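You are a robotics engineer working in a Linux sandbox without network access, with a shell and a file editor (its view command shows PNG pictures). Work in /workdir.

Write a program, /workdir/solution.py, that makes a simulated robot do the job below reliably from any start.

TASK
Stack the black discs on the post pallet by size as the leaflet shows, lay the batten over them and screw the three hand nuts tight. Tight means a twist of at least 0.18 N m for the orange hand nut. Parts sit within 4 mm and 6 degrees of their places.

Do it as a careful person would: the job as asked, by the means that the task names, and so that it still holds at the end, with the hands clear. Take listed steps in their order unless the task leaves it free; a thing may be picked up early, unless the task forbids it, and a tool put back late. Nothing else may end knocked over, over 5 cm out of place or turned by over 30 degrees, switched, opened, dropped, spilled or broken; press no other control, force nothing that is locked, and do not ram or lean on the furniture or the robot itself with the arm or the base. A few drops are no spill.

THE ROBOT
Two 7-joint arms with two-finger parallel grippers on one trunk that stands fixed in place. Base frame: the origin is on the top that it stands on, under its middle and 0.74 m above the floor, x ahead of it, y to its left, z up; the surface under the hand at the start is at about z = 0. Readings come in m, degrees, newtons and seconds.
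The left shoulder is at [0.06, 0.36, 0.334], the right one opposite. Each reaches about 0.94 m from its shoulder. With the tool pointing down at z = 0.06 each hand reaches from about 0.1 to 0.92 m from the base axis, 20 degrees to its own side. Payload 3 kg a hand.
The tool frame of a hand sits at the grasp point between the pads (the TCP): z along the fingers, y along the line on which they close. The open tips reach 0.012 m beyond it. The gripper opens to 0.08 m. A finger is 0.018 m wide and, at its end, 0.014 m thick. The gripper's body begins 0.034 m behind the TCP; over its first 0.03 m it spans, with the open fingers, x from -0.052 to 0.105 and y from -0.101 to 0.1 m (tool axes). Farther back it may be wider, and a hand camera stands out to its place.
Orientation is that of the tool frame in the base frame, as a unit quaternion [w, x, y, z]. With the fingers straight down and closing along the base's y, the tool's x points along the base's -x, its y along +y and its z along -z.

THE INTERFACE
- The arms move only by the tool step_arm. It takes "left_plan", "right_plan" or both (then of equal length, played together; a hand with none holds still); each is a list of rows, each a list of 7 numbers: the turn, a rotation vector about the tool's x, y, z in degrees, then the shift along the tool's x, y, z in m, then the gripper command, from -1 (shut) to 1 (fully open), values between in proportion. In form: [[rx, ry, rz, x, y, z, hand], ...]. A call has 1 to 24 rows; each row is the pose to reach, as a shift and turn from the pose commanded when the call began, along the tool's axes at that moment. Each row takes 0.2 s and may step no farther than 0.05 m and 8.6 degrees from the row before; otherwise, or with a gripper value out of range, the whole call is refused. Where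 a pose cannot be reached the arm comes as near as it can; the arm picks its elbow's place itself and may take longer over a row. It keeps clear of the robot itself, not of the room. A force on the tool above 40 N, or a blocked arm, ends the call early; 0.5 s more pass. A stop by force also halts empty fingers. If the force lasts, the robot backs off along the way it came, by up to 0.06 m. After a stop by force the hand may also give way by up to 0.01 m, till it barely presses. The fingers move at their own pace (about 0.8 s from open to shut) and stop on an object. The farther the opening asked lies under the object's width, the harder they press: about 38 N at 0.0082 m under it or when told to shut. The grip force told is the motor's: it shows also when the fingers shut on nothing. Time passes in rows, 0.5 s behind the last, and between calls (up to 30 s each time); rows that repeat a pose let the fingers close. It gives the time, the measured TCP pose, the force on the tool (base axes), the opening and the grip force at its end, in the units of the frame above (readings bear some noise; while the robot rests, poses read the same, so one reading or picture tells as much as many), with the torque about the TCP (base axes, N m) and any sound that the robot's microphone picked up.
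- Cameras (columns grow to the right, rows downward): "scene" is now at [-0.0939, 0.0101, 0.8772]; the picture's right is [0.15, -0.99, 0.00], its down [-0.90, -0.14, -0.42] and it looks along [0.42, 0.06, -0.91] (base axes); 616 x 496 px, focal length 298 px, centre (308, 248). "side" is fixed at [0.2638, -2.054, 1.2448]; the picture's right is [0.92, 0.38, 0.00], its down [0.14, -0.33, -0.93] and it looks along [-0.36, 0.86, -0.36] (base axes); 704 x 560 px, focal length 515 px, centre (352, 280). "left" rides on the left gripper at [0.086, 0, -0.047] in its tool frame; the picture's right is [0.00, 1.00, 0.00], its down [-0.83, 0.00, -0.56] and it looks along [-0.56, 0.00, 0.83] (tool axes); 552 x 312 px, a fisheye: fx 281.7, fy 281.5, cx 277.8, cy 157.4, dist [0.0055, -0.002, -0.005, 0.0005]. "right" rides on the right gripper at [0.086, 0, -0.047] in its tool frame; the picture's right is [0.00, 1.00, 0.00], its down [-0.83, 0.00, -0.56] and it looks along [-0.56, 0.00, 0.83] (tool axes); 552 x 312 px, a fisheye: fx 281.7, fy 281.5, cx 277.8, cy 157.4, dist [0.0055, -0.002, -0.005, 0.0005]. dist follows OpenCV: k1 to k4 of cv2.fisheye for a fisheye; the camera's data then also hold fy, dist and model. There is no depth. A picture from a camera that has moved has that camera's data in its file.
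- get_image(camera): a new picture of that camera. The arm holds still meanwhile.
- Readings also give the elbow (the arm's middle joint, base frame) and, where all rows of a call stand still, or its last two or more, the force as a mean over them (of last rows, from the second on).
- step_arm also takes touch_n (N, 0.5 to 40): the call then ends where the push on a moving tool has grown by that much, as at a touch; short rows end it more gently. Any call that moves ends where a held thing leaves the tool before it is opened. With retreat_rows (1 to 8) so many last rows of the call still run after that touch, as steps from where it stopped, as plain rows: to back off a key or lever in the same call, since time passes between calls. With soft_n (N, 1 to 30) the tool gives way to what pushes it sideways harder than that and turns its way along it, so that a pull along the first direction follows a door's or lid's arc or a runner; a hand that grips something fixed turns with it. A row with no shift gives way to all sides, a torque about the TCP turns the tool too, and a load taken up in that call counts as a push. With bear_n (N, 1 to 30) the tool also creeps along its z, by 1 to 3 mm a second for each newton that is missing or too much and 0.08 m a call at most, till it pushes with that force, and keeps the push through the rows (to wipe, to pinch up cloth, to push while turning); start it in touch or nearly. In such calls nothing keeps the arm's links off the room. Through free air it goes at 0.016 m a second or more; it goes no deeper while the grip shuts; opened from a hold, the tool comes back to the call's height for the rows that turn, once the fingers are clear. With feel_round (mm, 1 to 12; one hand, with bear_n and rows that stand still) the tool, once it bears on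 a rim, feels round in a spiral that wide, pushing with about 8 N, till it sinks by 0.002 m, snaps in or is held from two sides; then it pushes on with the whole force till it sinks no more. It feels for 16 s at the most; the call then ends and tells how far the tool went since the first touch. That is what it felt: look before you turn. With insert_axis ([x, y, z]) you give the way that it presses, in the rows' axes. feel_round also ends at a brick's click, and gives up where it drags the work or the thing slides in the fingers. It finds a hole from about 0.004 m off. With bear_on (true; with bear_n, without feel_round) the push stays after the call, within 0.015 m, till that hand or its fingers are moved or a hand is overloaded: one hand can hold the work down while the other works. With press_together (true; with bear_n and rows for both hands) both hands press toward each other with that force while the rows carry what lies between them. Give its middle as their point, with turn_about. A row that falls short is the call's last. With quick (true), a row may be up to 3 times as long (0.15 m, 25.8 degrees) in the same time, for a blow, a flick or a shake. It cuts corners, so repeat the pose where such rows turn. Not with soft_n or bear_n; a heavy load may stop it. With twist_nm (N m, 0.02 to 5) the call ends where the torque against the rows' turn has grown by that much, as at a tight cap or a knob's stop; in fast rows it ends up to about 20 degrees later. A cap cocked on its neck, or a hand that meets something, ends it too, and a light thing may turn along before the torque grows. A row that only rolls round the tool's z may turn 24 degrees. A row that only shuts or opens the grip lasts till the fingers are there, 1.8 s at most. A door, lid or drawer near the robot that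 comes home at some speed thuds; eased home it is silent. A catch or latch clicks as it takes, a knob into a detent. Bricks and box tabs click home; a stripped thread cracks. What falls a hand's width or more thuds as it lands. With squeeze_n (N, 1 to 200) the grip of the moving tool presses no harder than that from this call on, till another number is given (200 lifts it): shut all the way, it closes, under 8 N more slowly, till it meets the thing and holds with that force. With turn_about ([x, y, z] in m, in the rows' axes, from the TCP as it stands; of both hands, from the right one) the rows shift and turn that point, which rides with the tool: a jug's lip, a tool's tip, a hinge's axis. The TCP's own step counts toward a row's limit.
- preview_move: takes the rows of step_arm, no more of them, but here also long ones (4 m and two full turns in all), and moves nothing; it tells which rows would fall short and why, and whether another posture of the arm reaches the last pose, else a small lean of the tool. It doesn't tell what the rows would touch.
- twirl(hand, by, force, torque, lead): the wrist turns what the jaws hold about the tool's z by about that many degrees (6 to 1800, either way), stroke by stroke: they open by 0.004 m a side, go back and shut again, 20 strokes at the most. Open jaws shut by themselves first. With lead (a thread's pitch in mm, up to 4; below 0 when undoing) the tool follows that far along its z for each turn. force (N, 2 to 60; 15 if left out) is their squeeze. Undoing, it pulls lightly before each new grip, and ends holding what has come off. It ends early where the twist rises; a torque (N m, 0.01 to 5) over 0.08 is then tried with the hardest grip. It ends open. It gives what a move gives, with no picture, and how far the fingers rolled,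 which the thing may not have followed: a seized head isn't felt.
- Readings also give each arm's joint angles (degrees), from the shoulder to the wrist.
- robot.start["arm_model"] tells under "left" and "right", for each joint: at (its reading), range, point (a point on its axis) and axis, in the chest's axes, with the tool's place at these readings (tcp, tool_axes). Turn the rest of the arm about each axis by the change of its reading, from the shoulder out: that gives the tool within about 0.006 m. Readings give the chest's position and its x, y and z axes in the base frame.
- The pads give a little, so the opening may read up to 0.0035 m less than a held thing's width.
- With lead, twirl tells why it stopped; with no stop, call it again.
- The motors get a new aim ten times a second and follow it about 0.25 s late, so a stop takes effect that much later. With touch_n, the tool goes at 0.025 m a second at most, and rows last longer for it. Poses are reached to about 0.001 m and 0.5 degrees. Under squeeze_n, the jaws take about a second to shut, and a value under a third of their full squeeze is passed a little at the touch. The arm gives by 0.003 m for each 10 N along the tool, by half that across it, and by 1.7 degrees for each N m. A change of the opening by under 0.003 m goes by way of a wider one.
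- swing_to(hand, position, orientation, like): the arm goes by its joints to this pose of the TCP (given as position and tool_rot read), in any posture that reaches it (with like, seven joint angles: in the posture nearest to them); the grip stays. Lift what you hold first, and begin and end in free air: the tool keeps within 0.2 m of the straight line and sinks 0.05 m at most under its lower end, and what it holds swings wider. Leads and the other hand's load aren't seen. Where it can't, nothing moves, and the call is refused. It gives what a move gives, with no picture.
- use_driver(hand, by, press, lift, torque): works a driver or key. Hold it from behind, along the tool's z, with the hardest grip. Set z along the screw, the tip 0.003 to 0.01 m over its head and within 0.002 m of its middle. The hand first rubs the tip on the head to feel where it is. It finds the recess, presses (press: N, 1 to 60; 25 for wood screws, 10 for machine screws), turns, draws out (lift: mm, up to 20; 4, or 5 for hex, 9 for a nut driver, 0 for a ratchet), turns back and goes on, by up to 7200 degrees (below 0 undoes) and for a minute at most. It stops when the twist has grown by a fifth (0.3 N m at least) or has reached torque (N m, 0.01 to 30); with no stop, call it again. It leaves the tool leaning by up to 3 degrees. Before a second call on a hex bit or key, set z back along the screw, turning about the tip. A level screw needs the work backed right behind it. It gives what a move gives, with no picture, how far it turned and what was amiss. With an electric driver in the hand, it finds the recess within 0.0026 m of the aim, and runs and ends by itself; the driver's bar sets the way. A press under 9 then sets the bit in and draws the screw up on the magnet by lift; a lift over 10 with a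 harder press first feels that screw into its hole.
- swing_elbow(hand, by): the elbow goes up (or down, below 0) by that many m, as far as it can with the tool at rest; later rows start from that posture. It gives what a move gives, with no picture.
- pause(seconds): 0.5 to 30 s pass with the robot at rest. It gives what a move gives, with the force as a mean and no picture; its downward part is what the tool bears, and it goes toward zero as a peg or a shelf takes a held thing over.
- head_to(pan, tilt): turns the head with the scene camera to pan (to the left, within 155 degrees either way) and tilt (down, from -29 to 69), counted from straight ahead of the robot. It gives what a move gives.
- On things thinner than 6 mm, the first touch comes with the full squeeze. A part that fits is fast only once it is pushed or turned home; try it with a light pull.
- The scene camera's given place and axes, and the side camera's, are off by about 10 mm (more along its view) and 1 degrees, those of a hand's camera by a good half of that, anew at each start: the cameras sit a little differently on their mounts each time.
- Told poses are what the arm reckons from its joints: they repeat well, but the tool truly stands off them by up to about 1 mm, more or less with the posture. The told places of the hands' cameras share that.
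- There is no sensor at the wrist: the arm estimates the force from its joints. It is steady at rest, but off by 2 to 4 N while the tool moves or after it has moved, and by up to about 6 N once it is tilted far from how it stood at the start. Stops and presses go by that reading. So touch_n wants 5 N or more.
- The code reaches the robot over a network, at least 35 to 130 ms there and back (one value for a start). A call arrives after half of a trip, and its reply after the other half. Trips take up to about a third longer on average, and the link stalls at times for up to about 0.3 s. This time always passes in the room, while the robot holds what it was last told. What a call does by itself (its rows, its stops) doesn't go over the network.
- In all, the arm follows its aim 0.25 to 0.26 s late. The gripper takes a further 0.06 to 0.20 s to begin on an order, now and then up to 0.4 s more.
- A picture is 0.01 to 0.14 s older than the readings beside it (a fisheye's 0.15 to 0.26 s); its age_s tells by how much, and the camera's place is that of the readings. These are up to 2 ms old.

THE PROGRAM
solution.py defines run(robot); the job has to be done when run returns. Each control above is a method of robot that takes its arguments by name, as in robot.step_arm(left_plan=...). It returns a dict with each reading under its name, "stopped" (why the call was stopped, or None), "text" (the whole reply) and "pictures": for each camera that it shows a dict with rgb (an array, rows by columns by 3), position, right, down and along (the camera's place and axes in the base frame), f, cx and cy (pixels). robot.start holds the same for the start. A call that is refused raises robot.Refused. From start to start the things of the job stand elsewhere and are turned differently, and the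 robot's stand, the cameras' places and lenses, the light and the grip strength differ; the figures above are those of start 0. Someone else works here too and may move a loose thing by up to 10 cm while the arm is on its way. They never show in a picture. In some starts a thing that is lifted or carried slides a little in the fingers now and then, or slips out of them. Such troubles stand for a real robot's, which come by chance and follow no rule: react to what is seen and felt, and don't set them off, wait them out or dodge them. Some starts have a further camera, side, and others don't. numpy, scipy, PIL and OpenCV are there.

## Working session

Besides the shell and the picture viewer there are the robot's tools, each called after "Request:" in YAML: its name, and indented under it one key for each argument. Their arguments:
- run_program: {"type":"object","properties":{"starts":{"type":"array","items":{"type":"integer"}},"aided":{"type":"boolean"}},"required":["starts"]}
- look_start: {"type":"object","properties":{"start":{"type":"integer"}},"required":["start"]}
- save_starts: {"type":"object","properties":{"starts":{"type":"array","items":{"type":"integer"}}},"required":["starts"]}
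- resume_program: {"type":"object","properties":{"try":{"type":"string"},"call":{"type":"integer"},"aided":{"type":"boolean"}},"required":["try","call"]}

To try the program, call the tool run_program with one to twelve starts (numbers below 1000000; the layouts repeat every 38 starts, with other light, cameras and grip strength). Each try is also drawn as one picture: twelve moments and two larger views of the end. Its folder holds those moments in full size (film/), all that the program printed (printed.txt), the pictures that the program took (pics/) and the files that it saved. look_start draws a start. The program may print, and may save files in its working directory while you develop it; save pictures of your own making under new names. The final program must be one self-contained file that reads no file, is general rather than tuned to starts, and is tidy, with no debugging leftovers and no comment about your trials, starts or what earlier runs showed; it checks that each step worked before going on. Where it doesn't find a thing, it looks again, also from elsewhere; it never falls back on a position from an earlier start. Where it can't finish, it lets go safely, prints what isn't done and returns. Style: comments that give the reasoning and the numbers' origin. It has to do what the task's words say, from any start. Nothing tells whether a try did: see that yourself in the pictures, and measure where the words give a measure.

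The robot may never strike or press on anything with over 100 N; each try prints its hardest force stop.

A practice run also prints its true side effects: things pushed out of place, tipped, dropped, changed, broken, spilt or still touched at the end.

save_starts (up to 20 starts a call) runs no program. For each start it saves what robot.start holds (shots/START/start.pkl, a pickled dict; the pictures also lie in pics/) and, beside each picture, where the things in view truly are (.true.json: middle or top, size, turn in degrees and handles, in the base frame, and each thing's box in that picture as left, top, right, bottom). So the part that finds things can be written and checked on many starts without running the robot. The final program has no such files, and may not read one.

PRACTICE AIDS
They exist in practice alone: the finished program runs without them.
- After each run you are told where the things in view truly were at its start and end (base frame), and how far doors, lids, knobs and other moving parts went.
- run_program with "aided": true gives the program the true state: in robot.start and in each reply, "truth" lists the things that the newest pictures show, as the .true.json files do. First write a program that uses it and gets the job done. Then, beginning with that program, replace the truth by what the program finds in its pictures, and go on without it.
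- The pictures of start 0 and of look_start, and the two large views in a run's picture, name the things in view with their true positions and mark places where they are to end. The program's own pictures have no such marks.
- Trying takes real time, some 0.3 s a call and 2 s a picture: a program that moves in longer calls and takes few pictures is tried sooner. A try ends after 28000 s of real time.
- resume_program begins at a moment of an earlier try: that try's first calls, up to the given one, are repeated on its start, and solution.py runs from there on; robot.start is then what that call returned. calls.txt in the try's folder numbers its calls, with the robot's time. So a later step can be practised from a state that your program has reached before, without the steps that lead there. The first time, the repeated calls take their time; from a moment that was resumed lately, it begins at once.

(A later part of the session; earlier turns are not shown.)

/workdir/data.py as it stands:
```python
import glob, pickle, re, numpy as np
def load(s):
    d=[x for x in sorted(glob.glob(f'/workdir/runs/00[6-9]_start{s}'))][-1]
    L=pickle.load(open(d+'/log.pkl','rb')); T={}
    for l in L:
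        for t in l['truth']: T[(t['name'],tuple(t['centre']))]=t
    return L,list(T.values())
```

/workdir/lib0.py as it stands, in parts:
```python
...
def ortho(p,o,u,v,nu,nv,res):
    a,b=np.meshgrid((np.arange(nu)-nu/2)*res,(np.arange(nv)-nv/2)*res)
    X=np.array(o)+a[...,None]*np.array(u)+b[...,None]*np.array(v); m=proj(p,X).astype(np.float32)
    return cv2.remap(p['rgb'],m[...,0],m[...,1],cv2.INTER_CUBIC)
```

View /workdir/v/m.png

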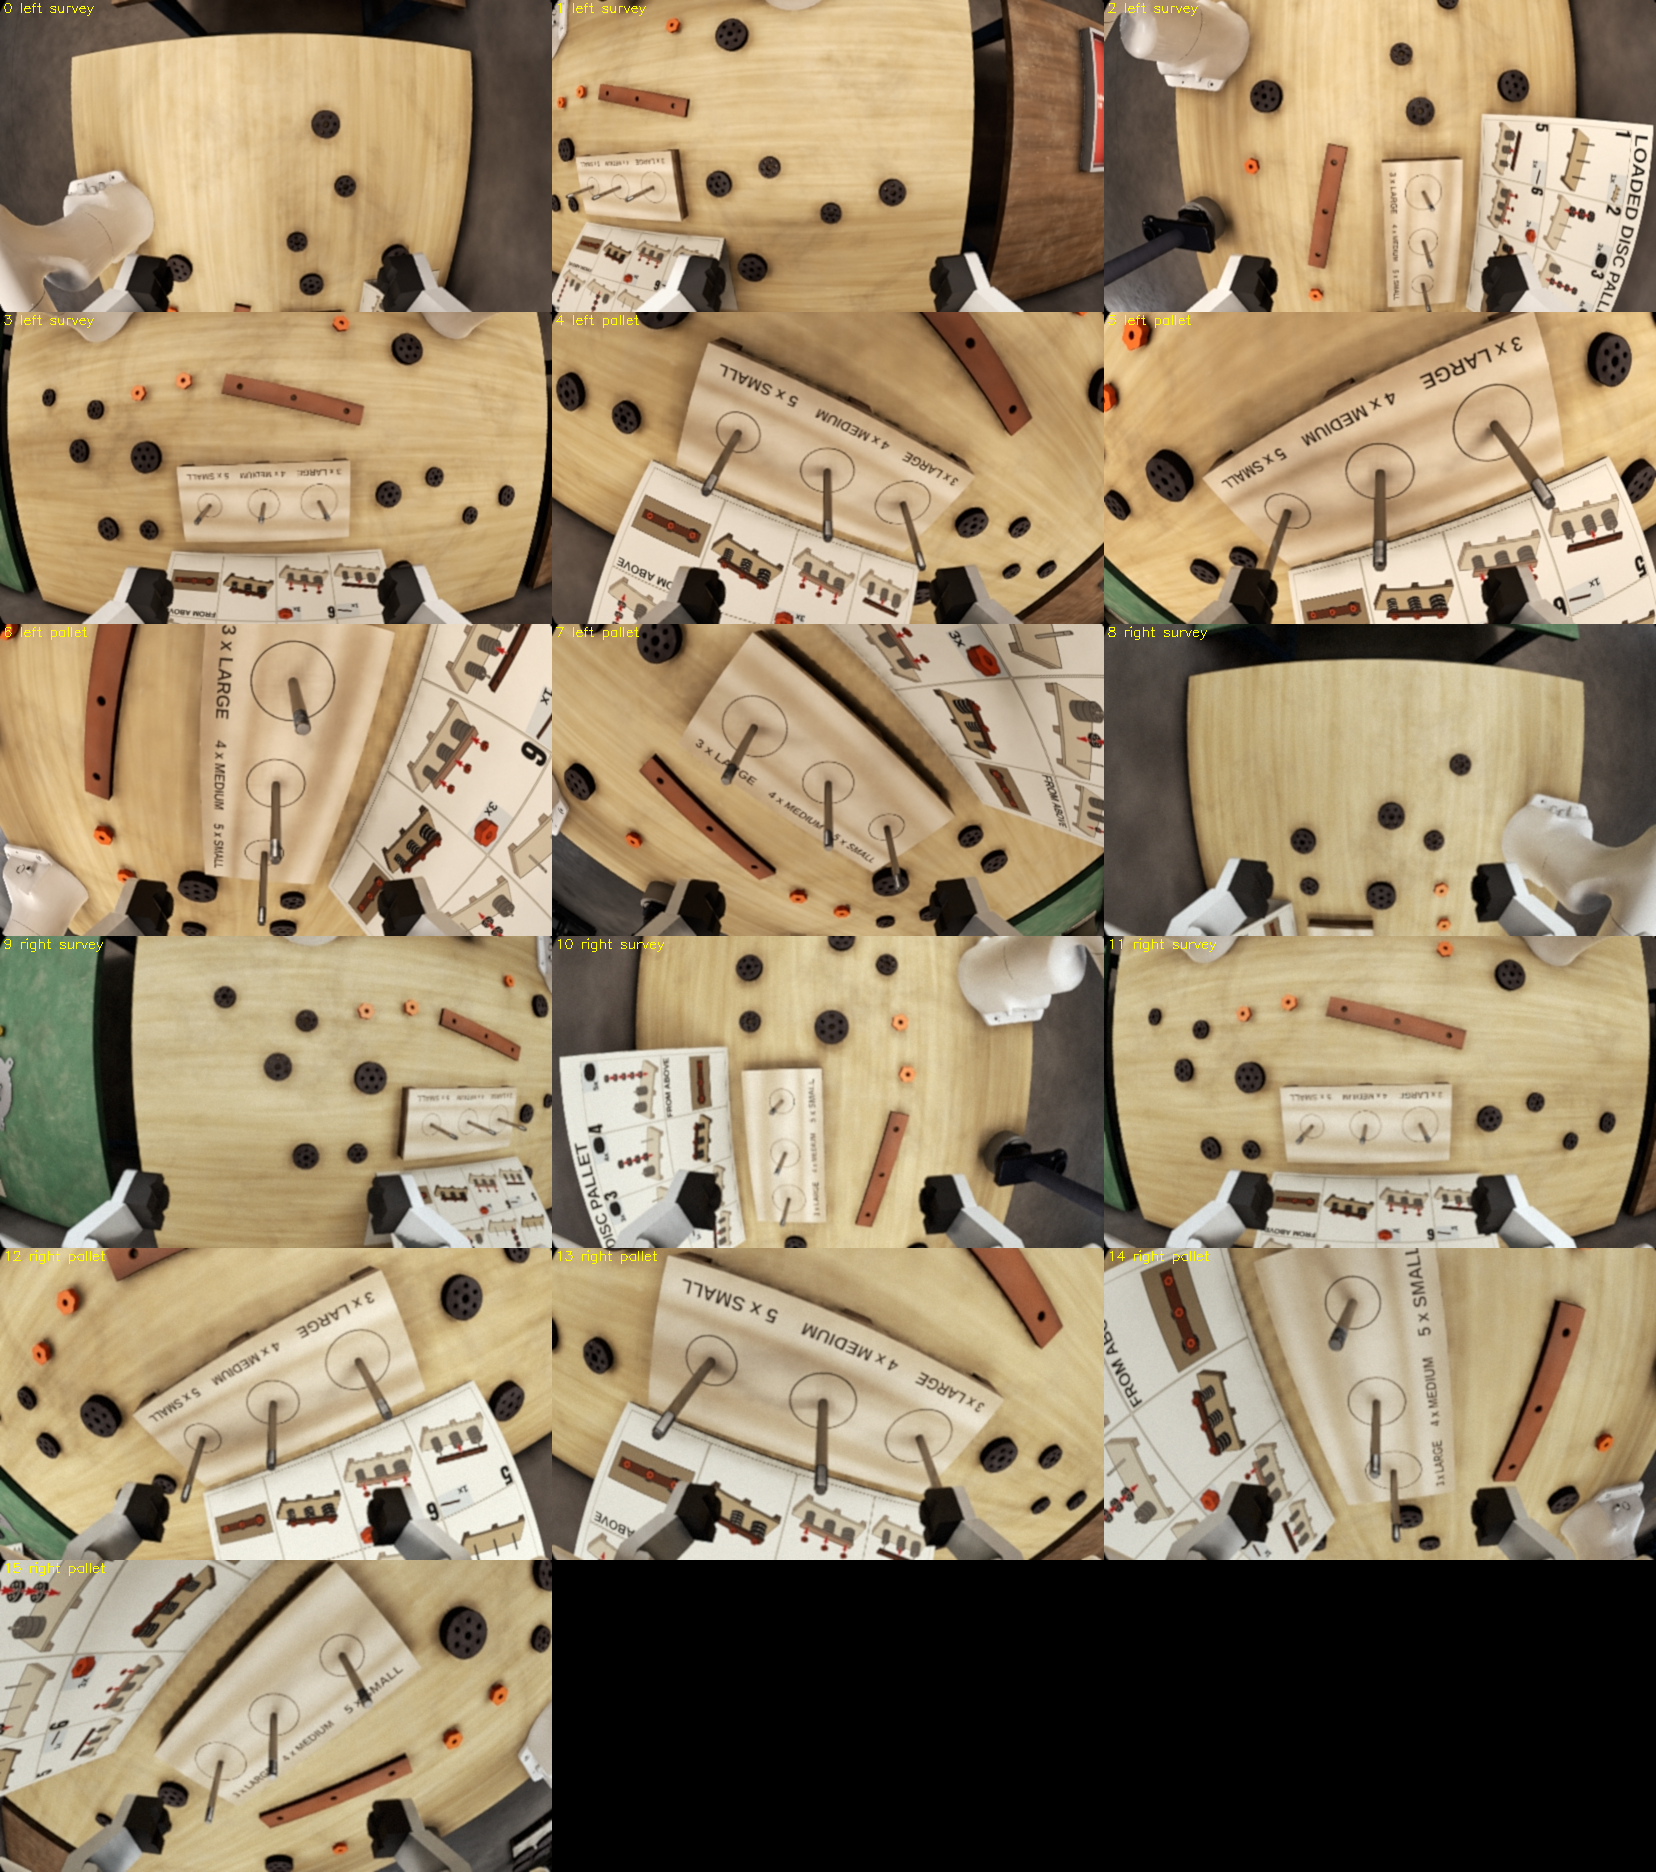

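```bash
cd /workdir && cat > t6.py <<'E'
import sys, data, numpy as np, cv2
from PIL import Image
ims=[]
for s in range(38):
    L,T=data.load(s)
    l=[l for l in L if l['name']=='survey' and l['h']==('left' if s%2 else 'right')][3]
    im=cv2.resize(l['pic']['rgb'],(400,226),interpolation=cv2.INTER_AREA); cv2.putText(im,f"{s}",(3,14),0,0.5,(255,0,0),2); ims.append(im)
while len(ims)%5: ims.append(ims[0]*0)
Image.fromarray(np.vstack([np.hstack(ims[i:i+5]) for i in range(0,len(ims),5)])).save('v/m.png')
E
python3 t6.py
```

```text
(no output)
```

View /workdir/v/m.png

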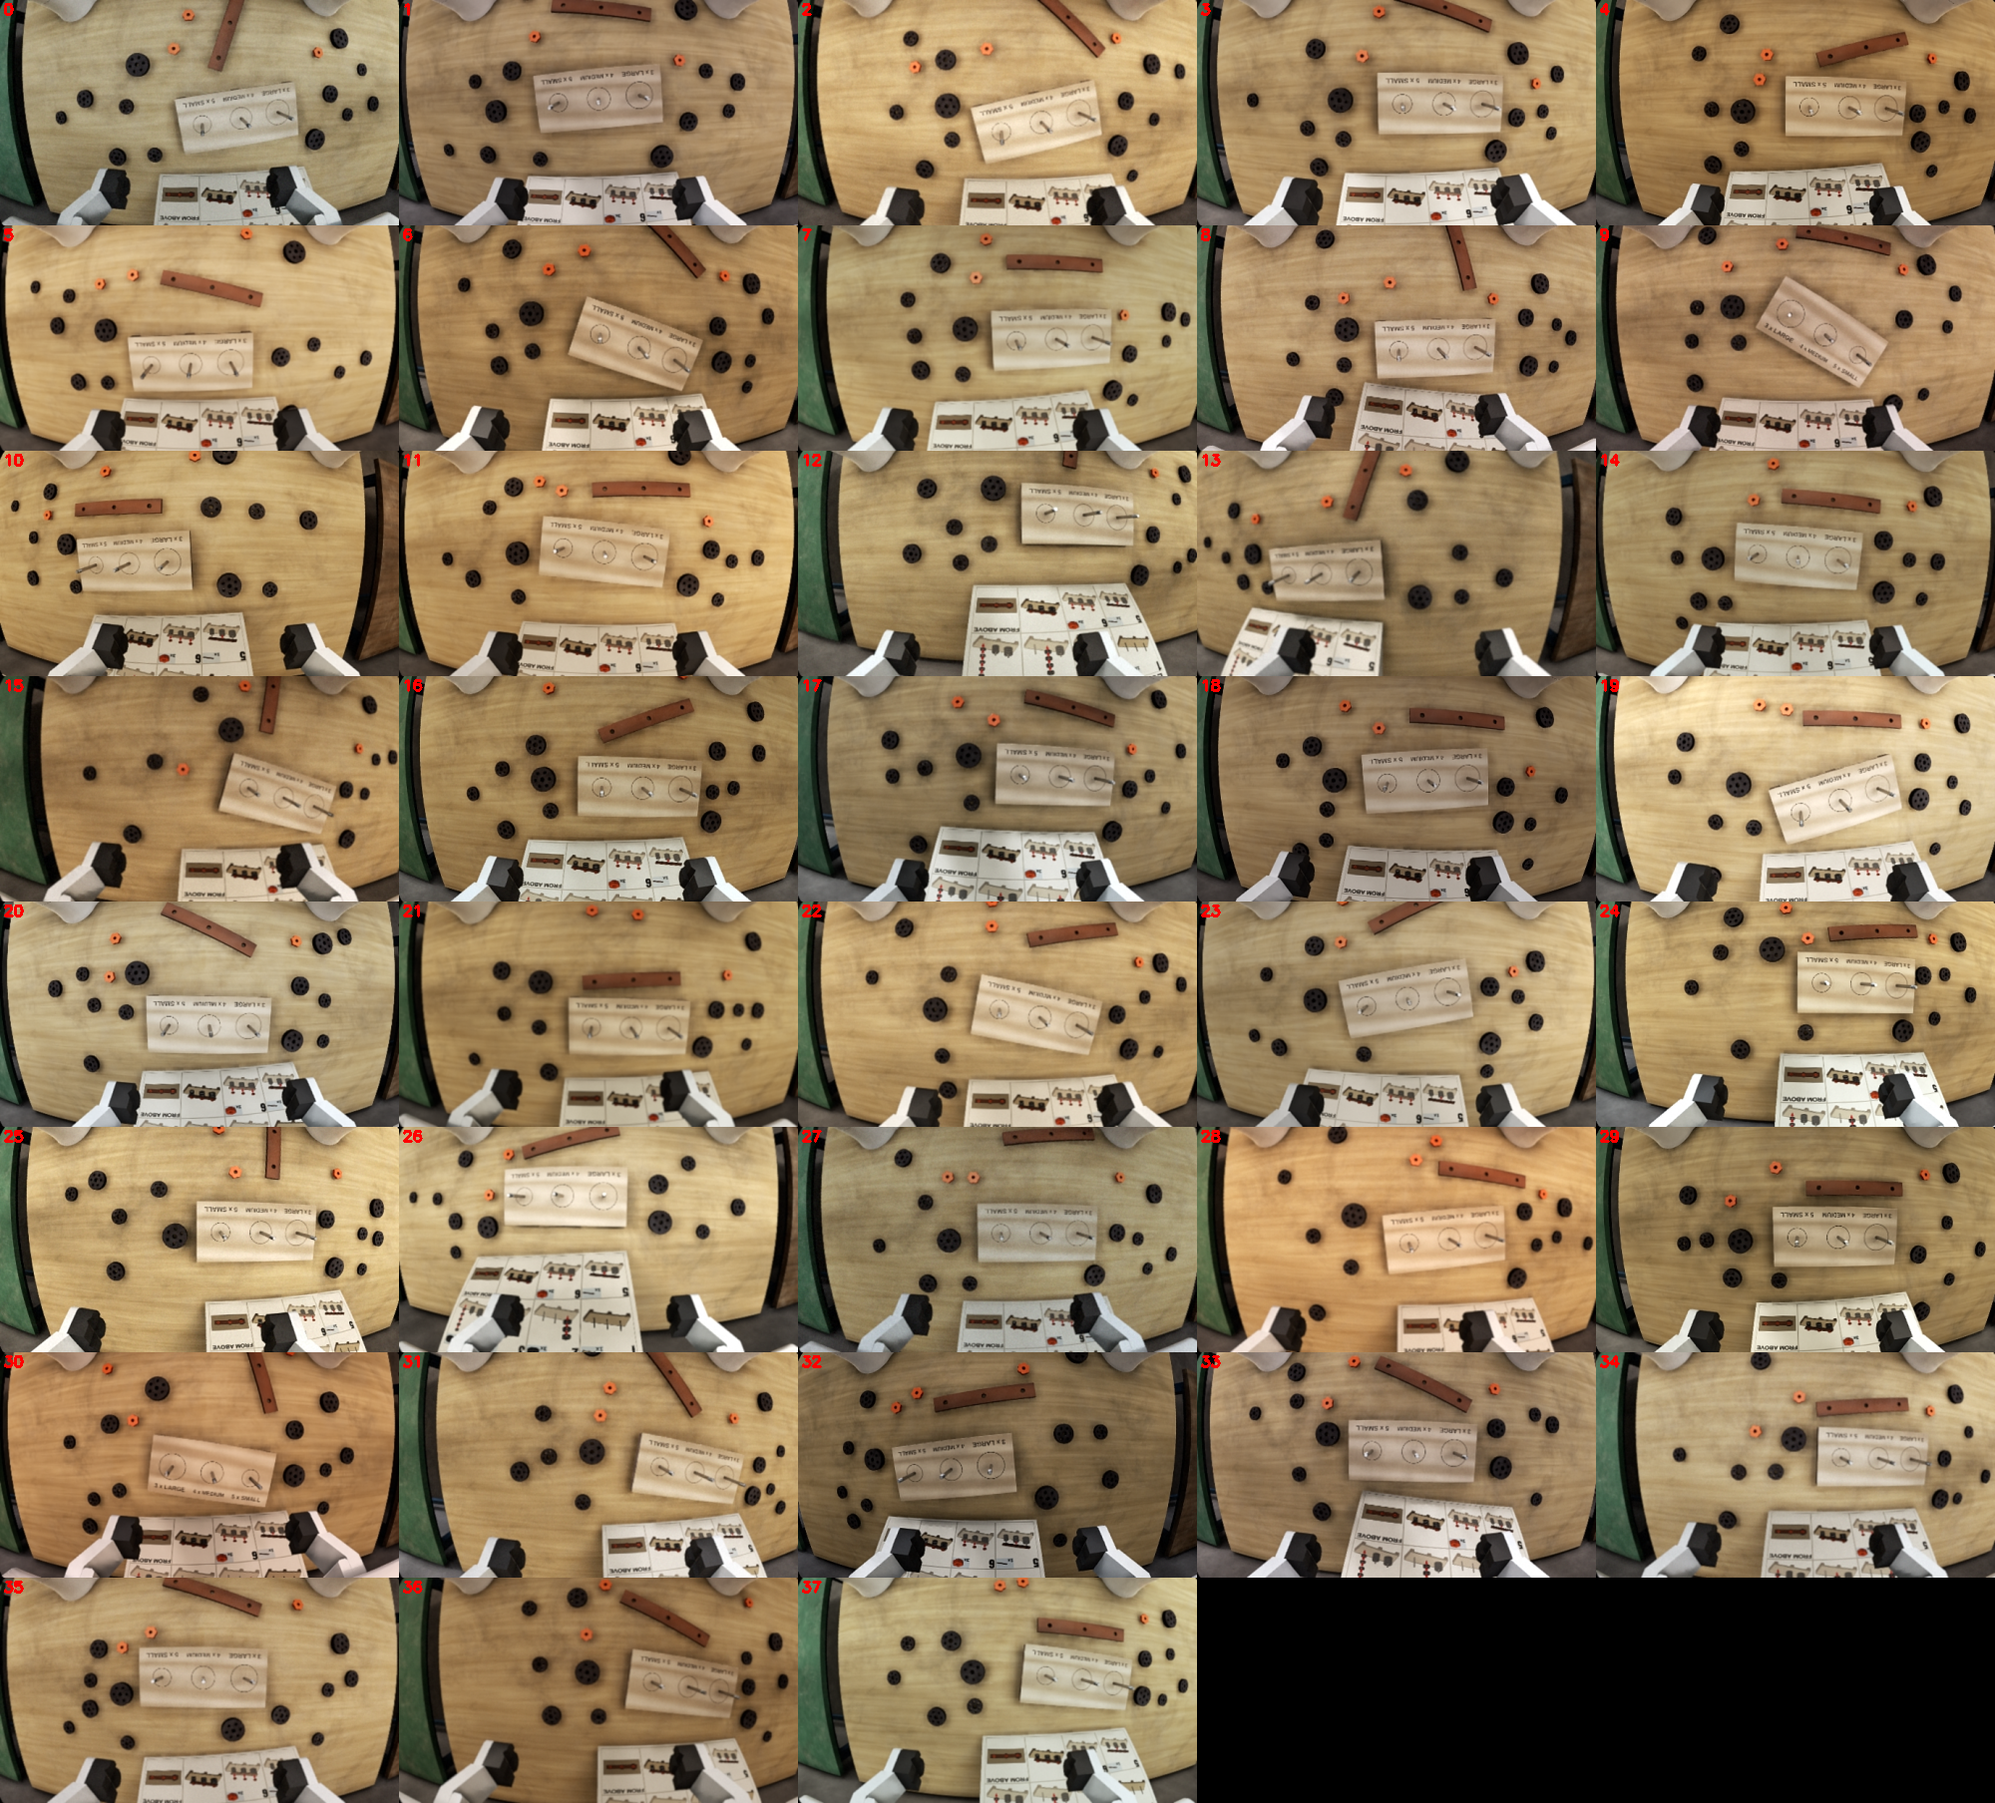

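```bash
cd /workdir && cat > t7.py <<'E'
import sys, pickle, numpy as np, cv2
from PIL import Image
L=pickle.load(open('runs/018_start0/log.pkl','rb'))
print([ (i,l['name']) for i,l in enumerate(L)])
idx=[int(a) for a in sys.argv[1:]]
ims=[]
for i in idx:
    l=L[i]; im=l['pic']['rgb'].copy(); cv2.putText(im,f"{i} {l['h']} {l['name']}",(3,12),0,0.45,(255,255,0),1); ims.append(im)
while len(ims)%3: ims.append(ims[0]*0)
Image.fromarray(np.vstack([np.hstack(ims[i:i+3]) for i in range(0,len(ims),3)])).save('v/m.png')
E
python3 t7.py 0 1 2 3 11 12 45 46 47 48 49 50 51 52 53 54 55 56 57 58 59
```

```text
[(0, 'look near'), (1, 'look near'), (2, 'look near'), (3, 'look large'), (4, 'held large'), (5, 'over large'), (6, 'after large'), (7, 'look large'), (8, 'held large'), (9, 'over large'), (10, 'after large'), (11, 'look large'), (12, 'held large'), (13, 'over large'), (14, 'after large'), (15, 'look medium'), (16, 'held medium'), (17, 'over medium'), (18, 'after medium'), (19, 'look near'), (20, 'look medium'), (21, 'held medium'), (22, 'over medium'), (23, 'after medium'), (24, 'look medium'), (25, 'held medium'), (26, 'over medium'), (27, 'after medium'), (28, 'look medium'), (29, 'held medium'), (30, 'over medium'), (31, 'after medium'), (32, 'look near'), (33, 'look small'), (34, 'held small'), (35, 'over small'), (36, 'after small'), (37, 'look small'), (38, 'held small'), (39, 'over small'), (40, 'after small'), (41, 'look small'), (42, 'held small'), (43, 'over small'), (44, 'after small'), (45, 'look small'), (46, 'held small'), (47, 'over small'), (48, 'after small'), (49, 'look small'), (50, 'held small'), (51, 'over small'), (52, 'after small'), (53, 'look batten'), (54, 'held batten'), (55, 'over batten'), (56, 'batten on'), (57, 'after batten'), (58, 'look nut'),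 (59, 'held nut'), (60, 'over nut'), (61, 'nut on')]
```

View /workdir/v/m.png

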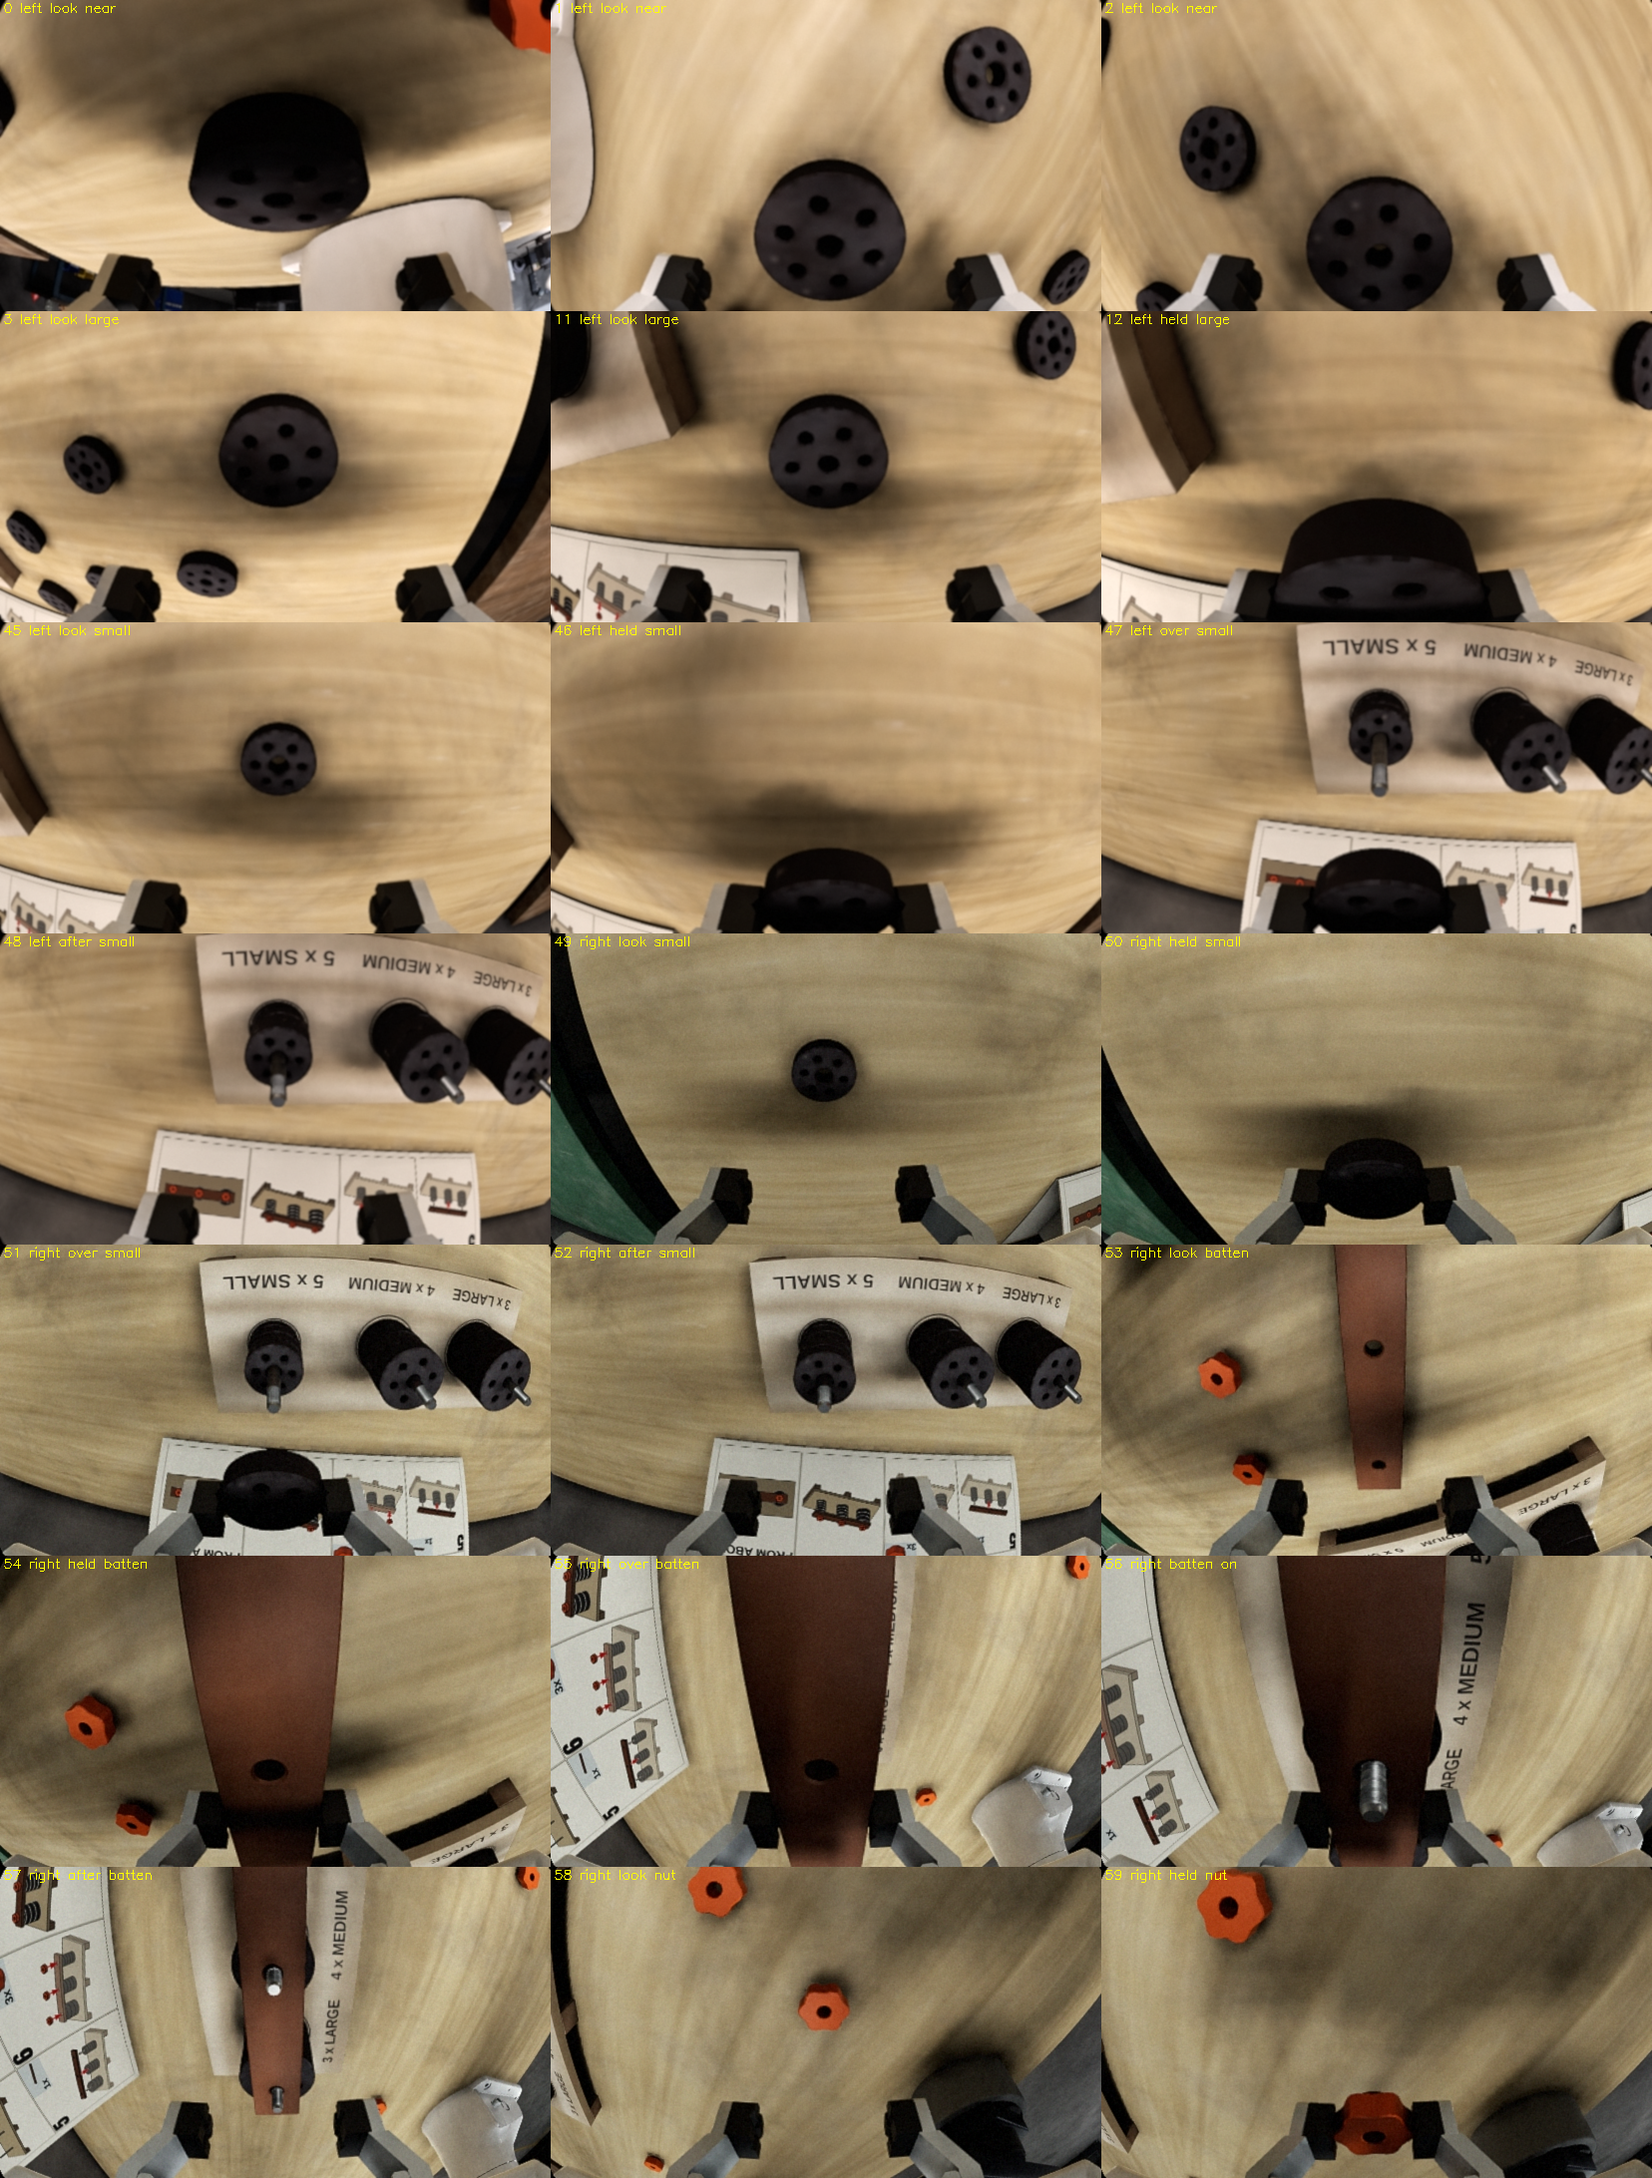

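```bash
cd /workdir && cat > t8.py <<'E'
import data, pickle, numpy as np, cv2, lib0
from PIL import Image
from scipy.spatial.transform import Rotation as Rot
np.set_printoptions(precision=4,suppress=True,linewidth=200)
for s in (0,5):
    L,T=data.load(s)
    for l in L[:8:2]+L[8:16:3]:
        P,R=l['pose']; p=l['pic']; C=np.array([p['right'],p['down'],p['along']]).T
        print(s,l['h'],R.T@(p['position']-P),Rot.from_matrix(R.T@C).as_rotvec(degrees=True),p['f'],p['cx'],p['cy'])
L=pickle.load(open('runs/018_start0/log.pkl','rb'))
l=L[58]; n=[t for t in l['truth'] if 'nut' in t['name']]; print(n)
P=l['pose'][0]
a=lib0.ortho(l['pic'],[P[0],P[1],0.016],[1,0,0],[0,-1,0],600,600,0.0001)
l=L[53]; b=[t for t in l['truth'] if 'batten' in t['name']][0]; print(b); y=np.radians(b['yaw']); u=np.array([np.cos(y),np.sin(y),0]); v=np.array([u[1],-u[0],0])
b=lib0.ortho(l['pic'],[*b['centre'][:2],0.012],u,v,1200,600,0.00025)
L,T=data.load(5); t=T[0]; y=np.radians(t['yaw']); u=np.array([np.cos(y),np.sin(y),0]); v=np.array([u[1],-u[0],0])
c=lib0.ortho(L[5]['pic'],[*t['centre'][:2],0.034],u,v,1800,800,0.0002)
Image.fromarray(np.vstack([np.hstack([a,b]),c])).save('v/m.png')
import json
th=json.load(open('things.json')); 
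allp=np.array([x[1] for s in (th.values() if isinstance(th,dict) else th) for x in s if x[0] not in('leaflet','pallet')]); print(allp.min(0),allp.max(0))
E
python3 t8.py
```

```text
0 left [ 0.0853  0.0005 -0.0475] [-26.8279 -26.6998  87.0229] 281.7 277.8 157.4
0 left [ 0.0854  0.0007 -0.0473] [-26.8935 -26.7707  87.1034] 281.7 277.8 157.4
0 left [ 0.0856 -0.0005 -0.0474] [-26.8292 -26.879   87.0348] 281.7 277.8 157.4
0 left [ 0.0854  0.0006 -0.0473] [-26.8338 -26.7888  87.0908] 281.7 277.8 157.4
0 right [ 0.0855 -0.0016 -0.0466] [-26.7699 -26.6774  87.1045] 281.7 277.8 157.4
0 right [ 0.084  -0.0002 -0.0472] [-26.8963 -26.8021  86.997 ] 281.7 277.8 157.4
0 right [ 0.0857 -0.001  -0.0469] [-26.6898 -26.8309  87.1119] 281.7 277.8 157.4
5 left [ 0.0857 -0.0006 -0.0475] [-26.7474 -26.8372  87.0623] 281.7 277.8 157.4
5 left [ 0.0853 -0.0009 -0.0475] [-26.7702 -26.8147  87.0326] 281.7 277.8 157.4
5 left [ 0.0865  0.0001 -0.0475] [-26.8294 -26.711   87.1231] 281.7 277.8 157.4
5 left [ 0.0856 -0.0008 -0.0476] [-26.775  -26.8007  87.07  ] 281.7 277.8 157.4
5 right [ 0.086   0.0008 -0.0464] [-26.8451 -26.734   87.0577] 281.7 277.8 157.4
5 right [ 0.0862 -0.0007 -0.0465] [-26.6765 -26.7433  87.0754] 281.7 277.8 157.4
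5 right [ 0.087   0.0008 -0.0464] [-26.8263 -26.8392  87.0632] 281.7 277.8 157.4
[{'name': 'orange hand nut', 'centre': [0.161, -0.024, 0.008], 'size': [0.031, 0.031, 0.016], 'yaw': -89.0, 'tilt': 0, 'foot_top_z': [0.0, 0.016]}, {'name': 'orange hand nut', 'centre': [0.246, -0.061, 0.008], 'size': [0.031, 0.031, 0.016], 'yaw': 72.0, 'tilt': 0, 'foot_top_z': [0.0, 0.016]}]
{'name': 'clamp batten', 'centre': [0.182, 0.078, 0.006], 'size': [0.25, 0.036, 0.012], 'yaw': -19.0, 'tilt': 0, 'foot_top_z': [0.0, 0.012]}
[ 0.01  -0.666] [0.654 0.685]
```

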